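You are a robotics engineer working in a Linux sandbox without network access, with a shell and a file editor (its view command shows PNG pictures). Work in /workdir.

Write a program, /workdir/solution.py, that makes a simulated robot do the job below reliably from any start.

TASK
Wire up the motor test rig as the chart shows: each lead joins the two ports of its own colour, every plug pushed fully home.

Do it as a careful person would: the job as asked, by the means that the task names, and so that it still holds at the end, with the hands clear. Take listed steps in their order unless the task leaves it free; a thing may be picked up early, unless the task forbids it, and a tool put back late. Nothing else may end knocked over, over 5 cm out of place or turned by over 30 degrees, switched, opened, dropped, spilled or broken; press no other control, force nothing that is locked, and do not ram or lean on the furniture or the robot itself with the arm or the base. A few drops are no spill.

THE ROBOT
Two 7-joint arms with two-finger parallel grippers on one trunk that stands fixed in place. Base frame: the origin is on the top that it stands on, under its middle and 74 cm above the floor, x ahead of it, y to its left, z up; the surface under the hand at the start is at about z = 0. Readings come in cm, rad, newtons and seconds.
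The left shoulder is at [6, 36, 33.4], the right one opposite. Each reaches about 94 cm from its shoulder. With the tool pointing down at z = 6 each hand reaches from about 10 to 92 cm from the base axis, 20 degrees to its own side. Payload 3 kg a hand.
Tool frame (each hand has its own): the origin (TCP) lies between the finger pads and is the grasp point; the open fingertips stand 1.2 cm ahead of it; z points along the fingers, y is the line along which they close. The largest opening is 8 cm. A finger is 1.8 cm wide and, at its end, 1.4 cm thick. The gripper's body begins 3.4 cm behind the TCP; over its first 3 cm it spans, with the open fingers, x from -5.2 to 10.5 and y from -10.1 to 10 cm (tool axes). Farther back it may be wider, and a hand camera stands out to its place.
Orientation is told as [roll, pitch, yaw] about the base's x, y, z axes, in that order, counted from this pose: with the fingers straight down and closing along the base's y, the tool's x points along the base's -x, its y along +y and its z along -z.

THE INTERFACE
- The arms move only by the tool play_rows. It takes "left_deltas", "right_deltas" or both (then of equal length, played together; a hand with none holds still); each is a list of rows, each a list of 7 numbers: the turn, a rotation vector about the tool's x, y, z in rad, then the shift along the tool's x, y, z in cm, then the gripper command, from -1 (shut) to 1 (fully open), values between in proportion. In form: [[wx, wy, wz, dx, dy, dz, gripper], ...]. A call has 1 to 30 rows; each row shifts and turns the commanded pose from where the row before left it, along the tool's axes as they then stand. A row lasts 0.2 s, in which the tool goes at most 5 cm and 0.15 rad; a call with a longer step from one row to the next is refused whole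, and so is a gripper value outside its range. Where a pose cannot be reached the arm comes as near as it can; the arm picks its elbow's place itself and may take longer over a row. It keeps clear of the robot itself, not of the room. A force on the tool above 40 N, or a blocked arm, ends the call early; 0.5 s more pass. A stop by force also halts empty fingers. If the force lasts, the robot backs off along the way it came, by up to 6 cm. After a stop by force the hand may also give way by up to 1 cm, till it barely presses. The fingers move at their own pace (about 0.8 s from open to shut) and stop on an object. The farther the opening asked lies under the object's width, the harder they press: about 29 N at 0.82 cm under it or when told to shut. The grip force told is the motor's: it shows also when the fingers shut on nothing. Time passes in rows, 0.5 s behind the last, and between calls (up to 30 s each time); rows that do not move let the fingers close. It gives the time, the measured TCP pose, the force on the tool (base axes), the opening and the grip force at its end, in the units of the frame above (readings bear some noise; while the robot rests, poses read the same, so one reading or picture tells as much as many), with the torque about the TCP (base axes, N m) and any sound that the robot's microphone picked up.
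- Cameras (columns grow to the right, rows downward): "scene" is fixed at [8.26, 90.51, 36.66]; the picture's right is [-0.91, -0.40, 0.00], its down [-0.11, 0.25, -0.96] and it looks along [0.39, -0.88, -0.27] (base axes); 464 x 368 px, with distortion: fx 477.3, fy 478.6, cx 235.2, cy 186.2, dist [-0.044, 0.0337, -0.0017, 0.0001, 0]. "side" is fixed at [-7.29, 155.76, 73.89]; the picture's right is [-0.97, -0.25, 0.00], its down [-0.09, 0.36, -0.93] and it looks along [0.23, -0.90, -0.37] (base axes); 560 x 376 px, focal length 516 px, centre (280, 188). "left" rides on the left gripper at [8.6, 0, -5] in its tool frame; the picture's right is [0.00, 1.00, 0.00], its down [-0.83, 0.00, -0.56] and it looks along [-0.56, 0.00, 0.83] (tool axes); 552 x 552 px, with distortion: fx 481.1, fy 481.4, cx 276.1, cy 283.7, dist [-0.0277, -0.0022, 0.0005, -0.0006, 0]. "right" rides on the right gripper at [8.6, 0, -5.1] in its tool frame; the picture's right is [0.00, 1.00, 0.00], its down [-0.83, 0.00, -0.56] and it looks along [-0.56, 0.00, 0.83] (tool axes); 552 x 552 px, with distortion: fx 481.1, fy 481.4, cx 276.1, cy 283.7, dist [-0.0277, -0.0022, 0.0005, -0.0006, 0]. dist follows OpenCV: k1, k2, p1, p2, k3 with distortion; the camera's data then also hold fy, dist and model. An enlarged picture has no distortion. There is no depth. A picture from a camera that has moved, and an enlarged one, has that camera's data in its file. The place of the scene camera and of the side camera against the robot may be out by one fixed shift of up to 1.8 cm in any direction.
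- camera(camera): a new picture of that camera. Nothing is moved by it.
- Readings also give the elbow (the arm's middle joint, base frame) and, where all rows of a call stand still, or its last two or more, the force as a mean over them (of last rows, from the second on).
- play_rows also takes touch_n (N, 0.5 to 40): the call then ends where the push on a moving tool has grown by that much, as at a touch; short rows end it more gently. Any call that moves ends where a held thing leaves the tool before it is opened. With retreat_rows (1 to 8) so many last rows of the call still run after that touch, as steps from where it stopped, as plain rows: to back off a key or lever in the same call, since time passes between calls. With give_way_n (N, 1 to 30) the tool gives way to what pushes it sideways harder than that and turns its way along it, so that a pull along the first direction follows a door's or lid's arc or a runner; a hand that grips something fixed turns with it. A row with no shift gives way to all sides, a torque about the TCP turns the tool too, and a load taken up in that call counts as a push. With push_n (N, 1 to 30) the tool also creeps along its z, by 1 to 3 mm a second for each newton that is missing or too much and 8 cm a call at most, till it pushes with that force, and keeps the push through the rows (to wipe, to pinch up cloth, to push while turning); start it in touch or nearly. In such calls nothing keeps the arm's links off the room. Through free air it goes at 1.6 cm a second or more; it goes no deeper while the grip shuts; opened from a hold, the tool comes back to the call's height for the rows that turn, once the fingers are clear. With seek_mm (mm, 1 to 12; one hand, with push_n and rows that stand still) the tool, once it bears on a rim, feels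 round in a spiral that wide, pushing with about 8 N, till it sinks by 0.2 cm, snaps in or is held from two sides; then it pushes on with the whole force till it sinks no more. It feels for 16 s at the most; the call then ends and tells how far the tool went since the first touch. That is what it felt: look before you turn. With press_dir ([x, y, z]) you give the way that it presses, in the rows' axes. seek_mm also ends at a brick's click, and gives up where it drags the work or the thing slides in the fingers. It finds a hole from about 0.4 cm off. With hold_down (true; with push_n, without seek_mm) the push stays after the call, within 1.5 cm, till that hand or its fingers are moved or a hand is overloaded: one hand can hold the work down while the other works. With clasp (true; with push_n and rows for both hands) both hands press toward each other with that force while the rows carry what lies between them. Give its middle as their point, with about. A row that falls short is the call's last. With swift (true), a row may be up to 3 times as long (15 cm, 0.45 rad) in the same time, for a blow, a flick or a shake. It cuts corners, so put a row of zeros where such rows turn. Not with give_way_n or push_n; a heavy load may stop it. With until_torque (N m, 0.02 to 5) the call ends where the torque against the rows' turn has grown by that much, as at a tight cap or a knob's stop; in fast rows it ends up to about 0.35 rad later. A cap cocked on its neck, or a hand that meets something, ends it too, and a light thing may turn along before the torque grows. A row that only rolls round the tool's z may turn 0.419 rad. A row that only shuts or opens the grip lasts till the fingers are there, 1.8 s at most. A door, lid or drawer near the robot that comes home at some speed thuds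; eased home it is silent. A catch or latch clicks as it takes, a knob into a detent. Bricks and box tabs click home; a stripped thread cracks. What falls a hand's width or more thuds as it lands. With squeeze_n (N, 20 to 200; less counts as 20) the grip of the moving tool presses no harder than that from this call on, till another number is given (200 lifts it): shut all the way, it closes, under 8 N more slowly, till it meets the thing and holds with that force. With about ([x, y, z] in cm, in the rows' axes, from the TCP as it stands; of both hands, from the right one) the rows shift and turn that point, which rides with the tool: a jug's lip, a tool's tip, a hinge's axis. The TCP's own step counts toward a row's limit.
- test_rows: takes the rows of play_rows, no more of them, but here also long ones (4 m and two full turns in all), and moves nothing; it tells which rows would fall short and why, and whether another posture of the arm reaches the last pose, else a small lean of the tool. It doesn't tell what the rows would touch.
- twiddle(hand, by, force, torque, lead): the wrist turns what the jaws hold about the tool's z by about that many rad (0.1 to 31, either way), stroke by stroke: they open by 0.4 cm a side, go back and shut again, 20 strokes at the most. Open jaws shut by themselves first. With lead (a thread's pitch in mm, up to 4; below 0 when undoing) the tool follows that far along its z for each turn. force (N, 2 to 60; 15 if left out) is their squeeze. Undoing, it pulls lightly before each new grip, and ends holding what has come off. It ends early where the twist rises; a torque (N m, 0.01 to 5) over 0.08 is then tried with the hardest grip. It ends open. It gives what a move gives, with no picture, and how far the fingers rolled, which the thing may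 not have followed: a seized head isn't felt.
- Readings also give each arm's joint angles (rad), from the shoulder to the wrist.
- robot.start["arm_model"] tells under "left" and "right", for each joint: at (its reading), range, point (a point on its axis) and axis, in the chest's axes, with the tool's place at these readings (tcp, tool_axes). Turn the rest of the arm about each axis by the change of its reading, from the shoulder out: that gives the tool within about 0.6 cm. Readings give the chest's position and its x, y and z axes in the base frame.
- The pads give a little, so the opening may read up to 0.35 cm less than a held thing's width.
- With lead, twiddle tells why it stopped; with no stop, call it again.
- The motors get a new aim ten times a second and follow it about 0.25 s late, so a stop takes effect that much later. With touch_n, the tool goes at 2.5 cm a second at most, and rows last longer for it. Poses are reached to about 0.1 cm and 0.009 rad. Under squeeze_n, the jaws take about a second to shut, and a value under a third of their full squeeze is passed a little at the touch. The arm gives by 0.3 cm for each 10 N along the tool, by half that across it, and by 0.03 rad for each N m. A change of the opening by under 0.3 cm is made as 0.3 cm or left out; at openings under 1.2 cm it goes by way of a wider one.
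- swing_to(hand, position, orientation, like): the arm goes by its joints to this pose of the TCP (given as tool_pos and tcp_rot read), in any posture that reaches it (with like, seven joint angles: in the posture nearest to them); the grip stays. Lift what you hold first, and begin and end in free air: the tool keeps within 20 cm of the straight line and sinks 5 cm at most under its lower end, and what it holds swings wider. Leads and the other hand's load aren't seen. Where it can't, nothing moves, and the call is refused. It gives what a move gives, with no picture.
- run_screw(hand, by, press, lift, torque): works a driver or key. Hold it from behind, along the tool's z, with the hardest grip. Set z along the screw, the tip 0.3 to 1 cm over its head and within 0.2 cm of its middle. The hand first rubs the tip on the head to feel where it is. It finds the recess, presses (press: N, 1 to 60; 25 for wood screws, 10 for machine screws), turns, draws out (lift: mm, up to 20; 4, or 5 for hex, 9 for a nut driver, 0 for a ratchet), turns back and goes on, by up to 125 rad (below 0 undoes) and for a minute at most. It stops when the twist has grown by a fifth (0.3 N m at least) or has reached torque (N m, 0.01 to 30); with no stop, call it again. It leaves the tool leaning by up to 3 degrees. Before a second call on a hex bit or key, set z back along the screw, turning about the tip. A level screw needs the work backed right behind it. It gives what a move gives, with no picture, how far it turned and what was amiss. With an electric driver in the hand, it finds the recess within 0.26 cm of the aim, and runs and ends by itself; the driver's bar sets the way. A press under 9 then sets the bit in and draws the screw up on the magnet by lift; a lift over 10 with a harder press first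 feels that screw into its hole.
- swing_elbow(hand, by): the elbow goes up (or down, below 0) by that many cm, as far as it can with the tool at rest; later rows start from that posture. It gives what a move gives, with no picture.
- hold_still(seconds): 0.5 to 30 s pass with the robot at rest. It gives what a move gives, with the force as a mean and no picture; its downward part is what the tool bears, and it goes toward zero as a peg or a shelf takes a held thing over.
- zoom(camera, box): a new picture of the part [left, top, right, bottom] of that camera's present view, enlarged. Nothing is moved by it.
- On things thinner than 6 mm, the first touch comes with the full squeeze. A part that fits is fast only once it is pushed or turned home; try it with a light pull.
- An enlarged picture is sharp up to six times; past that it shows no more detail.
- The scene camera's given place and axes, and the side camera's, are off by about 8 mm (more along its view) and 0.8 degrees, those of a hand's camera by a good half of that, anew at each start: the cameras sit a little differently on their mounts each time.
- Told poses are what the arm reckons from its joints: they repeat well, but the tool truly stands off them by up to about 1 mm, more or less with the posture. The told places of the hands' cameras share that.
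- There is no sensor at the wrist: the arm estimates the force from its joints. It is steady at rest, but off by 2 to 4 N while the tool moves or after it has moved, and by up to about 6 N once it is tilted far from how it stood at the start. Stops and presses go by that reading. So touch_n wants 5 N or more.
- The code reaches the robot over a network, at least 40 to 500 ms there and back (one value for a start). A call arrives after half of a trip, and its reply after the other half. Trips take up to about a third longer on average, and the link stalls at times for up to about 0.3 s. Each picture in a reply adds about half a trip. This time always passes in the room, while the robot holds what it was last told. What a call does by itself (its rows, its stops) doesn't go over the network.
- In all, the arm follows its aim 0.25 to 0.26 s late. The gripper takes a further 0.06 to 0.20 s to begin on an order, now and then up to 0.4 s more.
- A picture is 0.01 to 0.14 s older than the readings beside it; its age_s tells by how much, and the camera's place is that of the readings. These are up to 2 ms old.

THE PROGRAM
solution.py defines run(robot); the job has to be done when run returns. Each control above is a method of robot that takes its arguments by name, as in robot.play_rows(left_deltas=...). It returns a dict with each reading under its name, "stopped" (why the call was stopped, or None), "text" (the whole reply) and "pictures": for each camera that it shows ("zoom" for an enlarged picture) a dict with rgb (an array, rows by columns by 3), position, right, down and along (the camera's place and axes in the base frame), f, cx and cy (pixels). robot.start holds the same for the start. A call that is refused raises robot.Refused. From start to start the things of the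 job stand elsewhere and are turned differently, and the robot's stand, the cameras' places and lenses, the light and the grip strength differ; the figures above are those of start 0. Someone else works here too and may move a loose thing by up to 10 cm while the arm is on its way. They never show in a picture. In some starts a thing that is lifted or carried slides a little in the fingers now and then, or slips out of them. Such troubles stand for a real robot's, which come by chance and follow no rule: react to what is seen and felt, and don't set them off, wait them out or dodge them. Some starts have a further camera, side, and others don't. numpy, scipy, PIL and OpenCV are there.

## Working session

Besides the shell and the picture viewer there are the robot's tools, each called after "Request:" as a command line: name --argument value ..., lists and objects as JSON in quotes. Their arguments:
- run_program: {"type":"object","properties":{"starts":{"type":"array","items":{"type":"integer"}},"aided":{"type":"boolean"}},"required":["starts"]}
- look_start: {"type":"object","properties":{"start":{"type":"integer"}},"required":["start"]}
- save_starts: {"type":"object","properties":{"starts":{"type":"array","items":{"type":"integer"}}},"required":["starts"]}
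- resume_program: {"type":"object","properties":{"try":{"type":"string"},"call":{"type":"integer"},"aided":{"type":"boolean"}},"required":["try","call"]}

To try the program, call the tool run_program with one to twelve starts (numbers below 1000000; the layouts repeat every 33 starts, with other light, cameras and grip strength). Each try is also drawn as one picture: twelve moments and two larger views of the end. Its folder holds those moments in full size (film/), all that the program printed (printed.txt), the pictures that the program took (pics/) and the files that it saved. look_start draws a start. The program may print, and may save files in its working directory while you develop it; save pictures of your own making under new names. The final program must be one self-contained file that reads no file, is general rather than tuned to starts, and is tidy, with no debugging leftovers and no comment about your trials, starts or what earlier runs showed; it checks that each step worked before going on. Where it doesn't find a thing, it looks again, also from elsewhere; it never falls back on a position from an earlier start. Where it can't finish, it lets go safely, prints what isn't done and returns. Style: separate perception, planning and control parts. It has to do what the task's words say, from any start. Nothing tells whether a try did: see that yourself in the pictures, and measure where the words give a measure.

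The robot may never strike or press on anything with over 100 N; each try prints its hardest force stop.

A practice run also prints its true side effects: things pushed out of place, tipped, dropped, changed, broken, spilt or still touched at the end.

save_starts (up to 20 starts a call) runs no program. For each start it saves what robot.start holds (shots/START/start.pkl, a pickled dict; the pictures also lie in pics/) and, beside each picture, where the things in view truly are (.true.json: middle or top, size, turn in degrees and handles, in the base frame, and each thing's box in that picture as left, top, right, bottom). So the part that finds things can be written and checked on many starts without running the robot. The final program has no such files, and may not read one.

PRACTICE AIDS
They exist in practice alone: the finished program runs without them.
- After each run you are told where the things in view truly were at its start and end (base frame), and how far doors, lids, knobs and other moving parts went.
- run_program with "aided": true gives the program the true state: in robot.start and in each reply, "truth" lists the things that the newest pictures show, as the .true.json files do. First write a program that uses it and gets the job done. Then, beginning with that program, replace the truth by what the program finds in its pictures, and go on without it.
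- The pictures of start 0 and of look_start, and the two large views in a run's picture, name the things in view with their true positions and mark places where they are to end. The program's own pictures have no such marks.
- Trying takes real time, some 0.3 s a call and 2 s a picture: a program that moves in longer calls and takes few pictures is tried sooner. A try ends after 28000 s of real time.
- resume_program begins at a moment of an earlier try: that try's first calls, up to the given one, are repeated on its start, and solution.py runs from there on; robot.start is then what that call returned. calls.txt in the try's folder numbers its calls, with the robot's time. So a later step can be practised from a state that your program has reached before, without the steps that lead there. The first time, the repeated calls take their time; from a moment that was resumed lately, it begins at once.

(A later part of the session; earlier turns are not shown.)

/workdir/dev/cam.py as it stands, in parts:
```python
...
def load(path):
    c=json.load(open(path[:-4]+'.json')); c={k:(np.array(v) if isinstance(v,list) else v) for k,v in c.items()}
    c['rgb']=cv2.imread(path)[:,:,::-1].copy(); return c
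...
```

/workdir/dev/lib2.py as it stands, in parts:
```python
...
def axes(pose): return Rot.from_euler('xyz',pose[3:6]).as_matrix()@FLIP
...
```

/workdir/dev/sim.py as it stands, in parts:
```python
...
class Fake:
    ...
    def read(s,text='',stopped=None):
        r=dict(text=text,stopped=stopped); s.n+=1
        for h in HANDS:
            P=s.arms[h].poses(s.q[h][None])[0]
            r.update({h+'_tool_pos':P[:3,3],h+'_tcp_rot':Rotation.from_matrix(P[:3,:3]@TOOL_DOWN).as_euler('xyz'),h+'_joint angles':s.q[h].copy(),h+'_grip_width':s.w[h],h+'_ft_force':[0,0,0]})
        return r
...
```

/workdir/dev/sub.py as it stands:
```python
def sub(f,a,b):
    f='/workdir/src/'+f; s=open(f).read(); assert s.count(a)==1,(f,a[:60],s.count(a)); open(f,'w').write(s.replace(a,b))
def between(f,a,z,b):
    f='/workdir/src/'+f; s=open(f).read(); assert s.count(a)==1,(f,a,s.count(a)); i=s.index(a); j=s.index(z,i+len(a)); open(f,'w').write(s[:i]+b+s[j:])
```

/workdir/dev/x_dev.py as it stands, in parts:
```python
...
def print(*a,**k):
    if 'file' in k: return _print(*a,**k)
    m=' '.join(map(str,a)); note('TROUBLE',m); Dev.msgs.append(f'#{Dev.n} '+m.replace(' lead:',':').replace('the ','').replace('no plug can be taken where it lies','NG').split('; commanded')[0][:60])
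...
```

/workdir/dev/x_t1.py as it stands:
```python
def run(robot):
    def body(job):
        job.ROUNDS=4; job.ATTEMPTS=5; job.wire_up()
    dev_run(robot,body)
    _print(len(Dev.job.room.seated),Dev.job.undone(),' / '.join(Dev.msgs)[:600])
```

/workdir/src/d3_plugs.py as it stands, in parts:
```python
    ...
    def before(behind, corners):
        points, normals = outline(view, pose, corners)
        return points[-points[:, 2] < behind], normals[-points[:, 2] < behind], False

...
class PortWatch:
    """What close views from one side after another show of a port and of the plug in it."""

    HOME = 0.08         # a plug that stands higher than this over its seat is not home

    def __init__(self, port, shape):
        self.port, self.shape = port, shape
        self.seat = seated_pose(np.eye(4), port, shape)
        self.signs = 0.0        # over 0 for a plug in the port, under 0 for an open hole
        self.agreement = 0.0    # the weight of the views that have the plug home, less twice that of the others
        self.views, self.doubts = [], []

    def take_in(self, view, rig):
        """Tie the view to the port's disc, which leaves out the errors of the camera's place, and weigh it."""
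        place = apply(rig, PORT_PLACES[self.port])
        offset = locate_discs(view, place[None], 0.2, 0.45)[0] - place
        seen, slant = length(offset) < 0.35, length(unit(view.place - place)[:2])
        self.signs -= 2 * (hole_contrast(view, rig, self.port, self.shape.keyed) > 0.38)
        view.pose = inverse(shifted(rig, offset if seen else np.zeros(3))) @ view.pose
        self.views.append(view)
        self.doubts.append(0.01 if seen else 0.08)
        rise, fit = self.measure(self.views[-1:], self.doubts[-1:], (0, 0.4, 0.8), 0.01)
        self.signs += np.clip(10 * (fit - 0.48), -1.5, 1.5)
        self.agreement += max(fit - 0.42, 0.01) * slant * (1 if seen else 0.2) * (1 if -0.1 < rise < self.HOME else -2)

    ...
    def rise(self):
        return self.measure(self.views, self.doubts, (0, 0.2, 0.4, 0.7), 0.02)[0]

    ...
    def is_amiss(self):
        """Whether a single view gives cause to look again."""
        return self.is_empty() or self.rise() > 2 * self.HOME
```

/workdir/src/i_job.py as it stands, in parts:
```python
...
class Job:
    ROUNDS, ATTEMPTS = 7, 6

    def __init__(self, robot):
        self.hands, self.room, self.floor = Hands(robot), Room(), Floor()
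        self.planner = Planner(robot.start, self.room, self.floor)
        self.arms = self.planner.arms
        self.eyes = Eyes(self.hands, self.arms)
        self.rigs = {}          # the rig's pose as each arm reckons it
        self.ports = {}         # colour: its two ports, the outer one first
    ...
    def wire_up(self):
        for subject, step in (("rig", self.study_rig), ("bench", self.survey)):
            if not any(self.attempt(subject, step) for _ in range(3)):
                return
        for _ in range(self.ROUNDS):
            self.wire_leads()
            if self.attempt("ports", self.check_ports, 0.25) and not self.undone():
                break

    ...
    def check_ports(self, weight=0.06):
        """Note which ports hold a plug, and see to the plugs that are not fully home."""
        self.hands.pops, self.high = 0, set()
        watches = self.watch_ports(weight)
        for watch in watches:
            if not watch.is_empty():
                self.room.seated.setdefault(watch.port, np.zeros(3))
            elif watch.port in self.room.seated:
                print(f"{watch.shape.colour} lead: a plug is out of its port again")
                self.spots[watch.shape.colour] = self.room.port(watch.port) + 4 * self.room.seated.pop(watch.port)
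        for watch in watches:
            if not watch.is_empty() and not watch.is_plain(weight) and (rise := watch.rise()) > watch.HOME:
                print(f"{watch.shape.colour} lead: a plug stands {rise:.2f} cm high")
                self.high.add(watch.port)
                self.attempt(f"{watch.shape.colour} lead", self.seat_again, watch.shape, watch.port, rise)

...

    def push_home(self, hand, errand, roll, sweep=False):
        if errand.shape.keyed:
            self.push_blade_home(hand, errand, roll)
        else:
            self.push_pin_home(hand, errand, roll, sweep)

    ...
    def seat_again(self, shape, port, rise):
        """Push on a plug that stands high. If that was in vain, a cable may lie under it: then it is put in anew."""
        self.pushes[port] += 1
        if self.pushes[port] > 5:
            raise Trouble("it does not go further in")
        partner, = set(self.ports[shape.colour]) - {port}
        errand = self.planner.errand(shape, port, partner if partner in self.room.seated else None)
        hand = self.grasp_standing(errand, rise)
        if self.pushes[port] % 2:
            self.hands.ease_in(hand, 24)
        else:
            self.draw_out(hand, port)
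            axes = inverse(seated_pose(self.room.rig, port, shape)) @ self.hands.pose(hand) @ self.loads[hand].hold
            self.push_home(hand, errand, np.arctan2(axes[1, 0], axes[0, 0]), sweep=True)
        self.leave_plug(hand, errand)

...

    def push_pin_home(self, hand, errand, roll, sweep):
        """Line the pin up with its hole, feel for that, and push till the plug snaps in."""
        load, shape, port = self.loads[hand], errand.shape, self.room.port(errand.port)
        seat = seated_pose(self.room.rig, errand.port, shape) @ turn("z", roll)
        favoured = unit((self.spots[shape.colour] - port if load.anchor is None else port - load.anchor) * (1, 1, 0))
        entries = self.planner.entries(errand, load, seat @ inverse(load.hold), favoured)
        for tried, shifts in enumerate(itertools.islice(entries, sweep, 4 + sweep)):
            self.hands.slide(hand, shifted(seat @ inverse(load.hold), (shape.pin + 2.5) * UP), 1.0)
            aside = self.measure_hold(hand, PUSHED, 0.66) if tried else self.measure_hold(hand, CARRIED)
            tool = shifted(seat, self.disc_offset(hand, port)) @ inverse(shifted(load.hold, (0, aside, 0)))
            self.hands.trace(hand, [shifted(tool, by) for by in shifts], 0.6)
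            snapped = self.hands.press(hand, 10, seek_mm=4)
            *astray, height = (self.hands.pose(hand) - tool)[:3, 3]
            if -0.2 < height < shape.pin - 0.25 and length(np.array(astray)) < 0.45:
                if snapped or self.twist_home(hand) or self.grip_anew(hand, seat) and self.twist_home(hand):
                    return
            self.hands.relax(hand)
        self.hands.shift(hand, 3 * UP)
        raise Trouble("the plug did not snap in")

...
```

```bash
cd /workdir; cat dev/zk.py; echo ------; cat dev/zj.py; echo -----; cat dev/zg.py; echo ----; cat dev/zs.py | head -40; ls -la dev/cache
```

```text
__name__='x'; exec(open('/workdir/dev/zj.py').read())
R=pickle.load(open('/workdir/dev/cache/zj.pkl','rb')); ims=[]; seen=set()
for g,r in zip(S,R):
    if g['port'] in(8,9) and (r>.1).any() or g['rise'] and g['rise']>.15 and (r<.1).any():
        print(g['run'],g['port'],g['check'],'LAST'*g['last'],g['rise'],r,np.array([z['rise'] for z in g['views']]))
        if g['port'] in(8,9) and r[1]>.1 and (g['run'],g['port']) not in seen:
            seen.add((g['run'],g['port']))
            for z in (g['views'][1],g['views'][-2],g['views'][-1]):
                im=np.clip(cv2.resize(unpack(z).image,(420,420),interpolation=cv2.INTER_AREA)[40:280,90:330]*1.2,0,255).astype(np.uint8); cv2.putText(im,f'{g["run"][-3:]} p{g["port"]} {r[1]:.2f}',(3,16),0,.55,(255,0,255),1); ims.append(im)
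save(ims[:24],6)
------
exec(open('/workdir/dev/env.py').read())
from multiprocessing import Pool
import os
if not os.path.exists('/workdir/dev/cache/checks2.pkl'):
    G=pickle.load(open('/workdir/dev/cache/checks.pkl','rb'))
    for g in G: g['rise']=None if g['true'] is None else round(g['true']-(1.25 if g['port'] in(8,9) else 1.05),1)
    S=[g for g in G if len(g['views'])>=5 or (g['rise'] or 0)>.15]
    pickle.dump(S,open('/workdir/dev/cache/checks2.pkl','wb'))
S=pickle.load(open('/workdir/dev/cache/checks2.pkl','rb'))
def prep(g):
    V,D=[],[]
    for z in g['views']:
        v=unpack(z); place=apply(z['rig'],PORT_PLACES[g['port']]); off=locate_discs(v,place[None],.2,.45)[0]-place; seen=length(off)<.35
        v.pose=inverse(z['rig'])@shifted(v.pose,-off if seen else np.zeros(3)); V.append(v); D.append(.01 if seen else .08)
    return V,D
def med(g):
    w=PortWatch(0,None); w.rises=[z['rise'] for z in g['views']]; w.weights=[z['weight'] for z in g['views']]; return w.rise()
def one(g):
    V,D=prep(g); sh=PlugShape(PORTS[g['port']][0]); seat=seated_pose(np.eye(4),g['port'],sh); out=[med(g)]
    for spread,reaches in (((.02,.02,.3,.02,.02),(.2,.12,.1)),((.02,.02,.3,.02,.02),(.12,.1,.08))):
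        R=[fit_plug(V,D,sh,shifted(seat,r*UP),spread,0.,reaches) for r in (0,.2,.4,.7)]
        p,f=max(R,key=lambda r:sum(r[1])); out.append((sh.centre(p)-sh.centre(seat))[2])
    return out
if __name__=='__main__':
    t=time.time()
    with Pool(2) as P: R=np.array(P.map(one,S))
    pickle.dump(R,open('/workdir/dev/cache/zj.pkl','wb')); print(len(S),time.time()-t)
    kind=np.array([PORTS[g['port']][0] if g['port'] in(6,11,8,9) else 'hue' for g in S]); T=np.array([-1 if g['rise'] is None else abs(g['rise']) for g in S])
    for k in ('hue','black','white'):
        for t in (-1,0,.1,.2,.3):
            m=(kind==k)&(T==t)
            if m.any(): print(k,t,m.sum(),*[f'| {np.percentile(R[m,i],[0,10,50,90,100])} >.1:{(R[m,i]>.1).sum()}' for i in range(R.shape[1])])
-----
# group logged port views into checks -> dev/cache/checks.pkl
exec(open('/workdir/dev/env.py').read())
import re
G=[]
for d in sorted(sum([glob.glob('/workdir/runs/'+g) for g in ('077*','078*','084*','085*','089*','091*')],[])):
    try: Z=pickle.load(open(d+'/zooms.pkl','rb'))
    except Exception: continue
    starts=[];n=0
    for l in open(d+'/log.txt'):
        if m:=re.match(r'\s+#(\d+)',l): n=int(m[1])
        elif l.startswith('> watch_ports'): starts.append(n)
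    C={}
    for p,z in Z:
        if z['who']=='watch_ports': C.setdefault((p,int(np.searchsorted(starts,z['n']))),[]).append(z)
    for (p,c),L in C.items():
        if sum(z['fit'] for z in L)<=0: continue
        place=apply(L[-1]['rig'],PORT_PLACES[p])
        T=[t for z in L for t in z['truth'] or () if 'plug' in t['name'] and length((t['centre']-place)[:2])<.6]
        true=T[-1]['centre'][2]-PORT_PLACES[p][2] if T else None
        G.append(dict(run=d[-12:],port=p,check=c,last=c==len(starts),true=true,tilt=T[-1].get('tilt') if T else None,views=[{k:v for k,v in z.items() if k not in('truth','palette')}|dict(palette=None) for z in L]))
pickle.dump(G,open('/workdir/dev/cache/checks.pkl','wb'))
import collections
print(len(G),sorted(collections.Counter((round(g['true'],2),'w' if g['port'] in(8,9) else 'r') for g in G if g['true'] is not None).items()))
print(collections.Counter(len(g['views']) for g in G))
----
exec(open('/workdir/dev/env.py').read())
import collections
R=collections.defaultdict(list)
for d in sorted(sum([glob.glob('/workdir/runs/'+g) for g in sys.argv[1:]],[])):
    for p,z in pickle.load(open(d+'/zooms.pkl','rb')):
        if z['who']=='watch_ports' and not z['open'] and z['fit']>0:
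            t=z['true'][0] if z['true'] else None
            R[(PORTS[p][0] if PORTS[p][0] in('white','black') else 'hue',None if t is None else abs(t))].append((z['rise'],z['weight']))
for k in sorted(R,key=str):
    a=np.array(R[k]); g=a[a[:,1]>.08]
    print(k,len(a),np.percentile(a[:,0],[2,10,50,90,98]),'| w>.08',len(g),len(g) and np.percentile(g[:,0],[2,10,50,90,98]))
total 1252976
drwxr-xr-x 2 agent agent      4096 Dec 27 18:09 .
drwxr-xr-x 4 agent agent      4096 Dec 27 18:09 ..
-rw-r--r-- 1 agent agent   6326400 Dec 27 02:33 0.pkl
-rw-r--r-- 1 agent agent   6326400 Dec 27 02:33 1.pkl
-rw-r--r-- 1 agent agent   6326400 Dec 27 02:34 10.pkl
-rw-r--r-- 1 agent agent   6326400 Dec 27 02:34 11.pkl
-rw-r--r-- 1 agent agent   6326400 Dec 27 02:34 12.pkl
-rw-r--r-- 1 agent agent   6326400 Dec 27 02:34 13.pkl
-rw-r--r-- 1 agent agent   6326400 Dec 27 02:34 14.pkl
-rw-r--r-- 1 agent agent   6326400 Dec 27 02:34 15.pkl
-rw-r--r-- 1 agent agent   6326400 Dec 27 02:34 16.pkl
-rw-r--r-- 1 agent agent   6326400 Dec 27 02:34 17.pkl
-rw-r--r-- 1 agent agent   6326400 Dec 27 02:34 18.pkl
-rw-r--r-- 1 agent agent   6326400 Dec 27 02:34 19.pkl
-rw-r--r-- 1 agent agent   6326400 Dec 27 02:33 2.pkl
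-rw-r--r-- 1 agent agent   6326400 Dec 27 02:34 20.pkl
-rw-r--r-- 1 agent agent   6326400 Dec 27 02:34 21.pkl
-rw-r--r-- 1 agent agent   6326400 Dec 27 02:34 22.pkl
-rw-r--r-- 1 agent agent   6326400 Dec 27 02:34 23.pkl
-rw-r--r-- 1 agent agent   6326400 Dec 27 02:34 24.pkl
-rw-r--r-- 1 agent agent   6326400 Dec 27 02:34 25.pkl
-rw-r--r-- 1 agent agent   6326400 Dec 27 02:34 26.pkl
-rw-r--r-- 1 agent agent   6326400 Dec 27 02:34 27.pkl
-rw-r--r-- 1 agent agent   6326400 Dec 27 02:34 28.pkl
-rw-r--r-- 1 agent agent   6326400 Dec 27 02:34 29.pkl
-rw-r--r-- 1 agent agent   6326400 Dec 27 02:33 3.pkl
-rw-r--r-- 1 agent agent   6326400 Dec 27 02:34 30.pkl
-rw-r--r-- 1 agent agent   6326400 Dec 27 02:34 31.pkl
-rw-r--r-- 1 agent agent   6326400 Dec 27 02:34 32.pkl
-rw-r--r-- 1 agent agent   6326400 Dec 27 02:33 4.pkl
-rw-r--r-- 1 agent agent   6326400 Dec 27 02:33 5.pkl
-rw-r--r-- 1 agent agent   6326400 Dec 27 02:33 6.pkl
-rw-r--r-- 1 agent agent   6326400 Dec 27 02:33 7.pkl
-rw-r--r-- 1 agent agent   6326400 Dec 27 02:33 8.pkl
-rw-r--r-- 1 agent agent   6326400 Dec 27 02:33 9.pkl
-rw-r--r-- 1 agent agent 895651645 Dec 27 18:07 checks.pkl
-rw-r--r-- 1 agent agent 178535520 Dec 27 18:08 checks2.pkl
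-rw-r--r-- 1 agent agent      6105 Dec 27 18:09 zj.pkl
```

```bash
cd /workdir; cat > dev/zq.py <<'E'
__name__='x'; exec(open('/workdir/dev/zj.py').read())
R=pickle.load(open('/workdir/dev/cache/zj.pkl','rb'))
for nm,ps in (('white',(8,9)),('black',(6,11)),('hue',(0,1,2,3,4,5,7,10))):
    a=np.sort([r[1] for g,r in zip(S,R) if g['port'] in ps and (nm=='white' or g['rise'] is not None and abs(g['rise'])<.05)])
    print(nm,len(a),np.round(a,2).tolist() if len(a)<130 else np.round(a[[0,1,2,len(a)//2,-6,-5,-4,-3,-2,-1]],2))
E
python3 dev/zq.py | cut -c1-900
```

```text
white 39 [-0.05, -0.01, -0.01, -0.01, -0.01, -0.0, -0.0, -0.0, -0.0, 0.0, 0.0, 0.01, 0.01, 0.01, 0.01, 0.01, 0.01, 0.02, 0.02, 0.03, 0.04, 0.06, 0.1, 0.1, 0.11, 0.12, 0.12, 0.14, 0.14, 0.14, 0.14, 0.15, 0.16, 0.16, 0.16, 0.17, 0.17, 0.17, 0.18]
black 67 [-0.1, -0.08, -0.07, -0.07, -0.07, -0.07, -0.07, -0.07, -0.07, -0.07, -0.07, -0.06, -0.06, -0.06, -0.06, -0.06, -0.06, -0.06, -0.06, -0.05, -0.05, -0.05, -0.05, -0.05, -0.05, -0.05, -0.05, -0.05, -0.05, -0.04, -0.04, -0.04, -0.04, -0.04, -0.04, -0.04, -0.04, -0.04, -0.04, -0.03, -0.03, -0.03, -0.03, -0.03, -0.03, -0.03, -0.03, -0.03, -0.03, -0.03, -0.03, -0.03, -0.02, -0.02, -0.02, -0.02, -0.02, -0.02, -0.02, -0.01, -0.01, 0.0, 0.01, 0.01, 0.01, 0.01, 0.04]
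hue 97 [-0.05, -0.04, -0.04, -0.04, -0.04, -0.03, -0.03, -0.03, -0.03, -0.03, -0.03, -0.03, -0.03, -0.03, -0.02, -0.02, -0.02, -0.02, -0.02, -0.02, -0.02, -0.02, -0.02, -0.01, -0.01, -0.01, -0.01, -0.01, -0.01, -0.01, -0.01, -0.01, -0.01, -0.01, -0.01, -0.01, -0.01, -0.01, -0.0, -0.0, -0.0, -0.0, -0.0, -0.0, -0.0, -0.0, -0.0, -0.0, 0.0, 0.0, 0.0, 0.01, 0.01, 0.01, 0.01, 0.01, 0.01, 0.01, 0.01, 0.01, 0.01, 0.01, 0.01, 0.01, 0.01, 0.01, 0.01, 0.01, 0.01, 0.01, 0.02, 0.02, 0.02, 0.02, 0.02, 0.02, 0.02, 0.02, 0.02, 0.02, 0.02, 0.02, 0.03, 0.03, 0.03, 0.03, 0.04, 0.04, 0.04, 0.05, 0.05, 0.06, 0.06, 0.07, 0.07, 0.07, 0.08]
```

```bash
cd /workdir; cat dev/hi.py; for g in 084 085 089 091; do python3 dev/hi.py "$g*" | cut -c1-160 | head -30; done; grep -H "high" runs/092*/printed.txt | cut -c1-120
```

```text
exec(open('/workdir/dev/env.py').read())
import re
for d in sorted(sum([glob.glob('/workdir/runs/'+g) for g in sys.argv[1:]],[])):
    L=open(d+'/log.txt').read().split('\n'); ev={}
    ports={int(l.split()[3]) for l in L if l.startswith('> seat_again')}
    for p in ports:
        s=[]
        for i,l in enumerate(L):
            if l.startswith('> seat_again') and int(l.split()[3])==p:
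                j=next((k for k in range(i+1,len(L)) if L[k].startswith(('> leave_plug','TROUBLE'))),i)
                s.append('['+('OUT' if any(x.startswith('> push_') for x in L[i:j]) else 'push')+('*' if any('snap' in x for x in L[i:j]) else '')+('!' if L[j].startswith('TR') else '')+']')
            elif l.startswith('> leave_plug') and l.split()[3].endswith(f'>{p}'): s.append('L')
            elif l.startswith(f'   port {p} '):
                m=re.match(r'\s+port \d+ \[(.*?)\] (.*)',l); r=np.fromstring(m[1],sep=' '); t=re.findall(r'-?\d\.\d',m[2].replace('float64',''))
                t='t'+t[0] if t else 't?'
                if not s or s[-1]!=t: s.append(t)
        print(d[-12:],p,' '.join(s)[:200])
/084_start93 2 L t0.2 [push] L t0.2 [OUT*] L t0.0 t0.1 [push] L t0.0
/084_start93 3 L t0.0 t0.2 [push] L t0.0 L t0.0 L t0.0 L t0.0
/084_start93 5 t? L t0.0 [push] L t0.0
085_start104 9 L t? L t? [push] L t? L t? L t?
085_start104 10 L t-0.0 L t0.2 [push] L t0.2 t?
085_start105 11 t? L t-0.0 [push!] t-0.0 [OUT*] L t-0.0 [push] L t-0.0
085_start112 11 L t-0.0 L t-0.0 [push] L t-0.0 [OUT!] t?
089_start113 4 L t0.0 [push] L t0.0
089_start115 0 L t-0.0 t0.0 t? L t0.3 [push] L t0.3 [OUT*] L t0.1 [push] L t0.1
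089_start115 3 L t0.0 L t0.2 [push] L t0.2 [OUT*] L t0.2 [push] L t0.2 [OUT*] L t0.2 [push] L t0.2 [push!] t0.2 [push!]
089_start117 6 t? L t0.0 [push] L t0.0 [OUT!] L t0.0
089_start123 8 L t? [push!] t? L t?
091_start125 9 L t? [push] L t?
091_start133 10 L t0.0 t0.1 [push] L t0.0
091_start134 9 L t? [push] L t? [OUT*] L t?
091_start135 9 L t? [push] L t?
091_start136 6 L t0.3 [push] L t0.3 [OUT*] L t-0.0
runs/092_start139/printed.txt:yellow lead: a plug stands 0.30 cm high
runs/092_start144/printed.txt:black lead: a plug stands 0.32 cm high
```

```bash
cd /workdir; cat > dev/zq2.py <<'E'
__name__='x'; exec(open('/workdir/dev/zj.py').read())
R=pickle.load(open('/workdir/dev/cache/zj.pkl','rb'))
for g,r in zip(S,R):
    if g['port'] in (8,9) and r[1]>.035: print(g['run'],g['port'],g['check'],'LAST'*g['last'],g['rise'],np.round(r[:2],2))
E
python3 dev/zq2.py
```

```text
/078_start84 8 12  None [0.28 0.17]
/078_start86 9 13  None [0.27 0.12]
/078_start86 9 15  None [0.48 0.06]
/078_start87 8 1  None [0.23 0.04]
085_start104 9 12  None [0.11 0.11]
089_start123 8 8  None [0.22 0.14]
091_start125 9 1  None [0.08 0.16]
091_start125 9 2  None [0.08 0.1 ]
091_start125 9 3  None [0.13 0.14]
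091_start134 9 1  None [0.32 0.17]
091_start135 9 1  None [0.08 0.14]
091_start135 9 2  None [0.08 0.15]
091_start135 9 3  None [0.04 0.18]
091_start135 9 4  None [0.08 0.17]
091_start135 9 5  None [0.08 0.14]
091_start135 9 6  None [0.06 0.16]
091_start135 9 7  None [0.06 0.16]
091_start135 9 8  None [0.07 0.12]
091_start135 9 10  None [0.2 0.1]
```

```bash
cd /workdir; cat > /tmp/e.py <<'E'
exec(open('/workdir/dev/sub.py').read())
sub('i_job.py','''    def push_home(self, hand, errand, roll, sweep=False):''','''    def push_home(self, hand, errand, roll, skipped=0):''')
sub('i_job.py','''self.push_pin_home(hand, errand, roll, sweep)''','''self.push_pin_home(hand, errand, roll, skipped)''')
sub('i_job.py','''np.arctan2(axes[1, 0], axes[0, 0]), sweep=True)''','''np.arctan2(axes[1, 0], axes[0, 0]), self.pushes[port] - 1)''')
sub('i_job.py','''    def push_pin_home(self, hand, errand, roll, sweep):
        """Line the pin up with its hole, feel for that, and push till the plug snaps in."""''','''    def push_pin_home(self, hand, errand, roll, skipped):
        """Line the pin up with its hole, feel for that, and push till the plug snaps in.
        So many of the ways in are skipped, as they have been tried before."""''')
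sub('i_job.py','''itertools.islice(entries, sweep, 4 + sweep)''','''itertools.islice(entries, skipped, skipped + 4)''')
sub('i_job.py','''if self.pushes[port] > 5:''','''if self.pushes[port] > 7:''')
sub('i_job.py','''ROUNDS, ATTEMPTS = 7, 6''','''ROUNDS, ATTEMPTS = 8, 6''')
sub('i_job.py','''self.check_ports, 0.25)''','''self.check_ports, 0.3)''')
sub('i_job.py','''> watch.HOME:''','''> watch.slack:''')
sub('d3_plugs.py','''    HOME = 0.08         # a plug that stands higher than this over its seat is not home

''','')
sub('d3_plugs.py','''        self.signs = 0.0        # over 0''','''        self.slack = 0.06 if shape.keyed else 0.085     # a plug that stands higher over its seat is not home
        self.signs = 0.0        # over 0''')
sub('d3_plugs.py','''(1 if -0.1 < rise < self.HOME else -2)''','''(1 if -0.1 < rise < self.slack else -2)''')
sub('d3_plugs.py','''self.rise() > 2 * self.HOME''','''self.rise() > 2 * self.slack''')
E
python3 /tmp/e.py; grep -n "HOME\|sweep" src/* dev/x_dev.py dev/x_t1.py dev/x_res.py; python3 dev/build.py; python3 dev/lint.py; python3 dev/smoke.py | tail -3; awk 'length>120' solution.py
```

```text
undefined set() 2624 linessmoke ok: first call play_rows
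```

```bash
cd /workdir; cp -r src dev/bak/src_093; cp solution.py dev/bak/solution_093.py; rm dev/cache/checks.pkl
```

```text
(no output)
```

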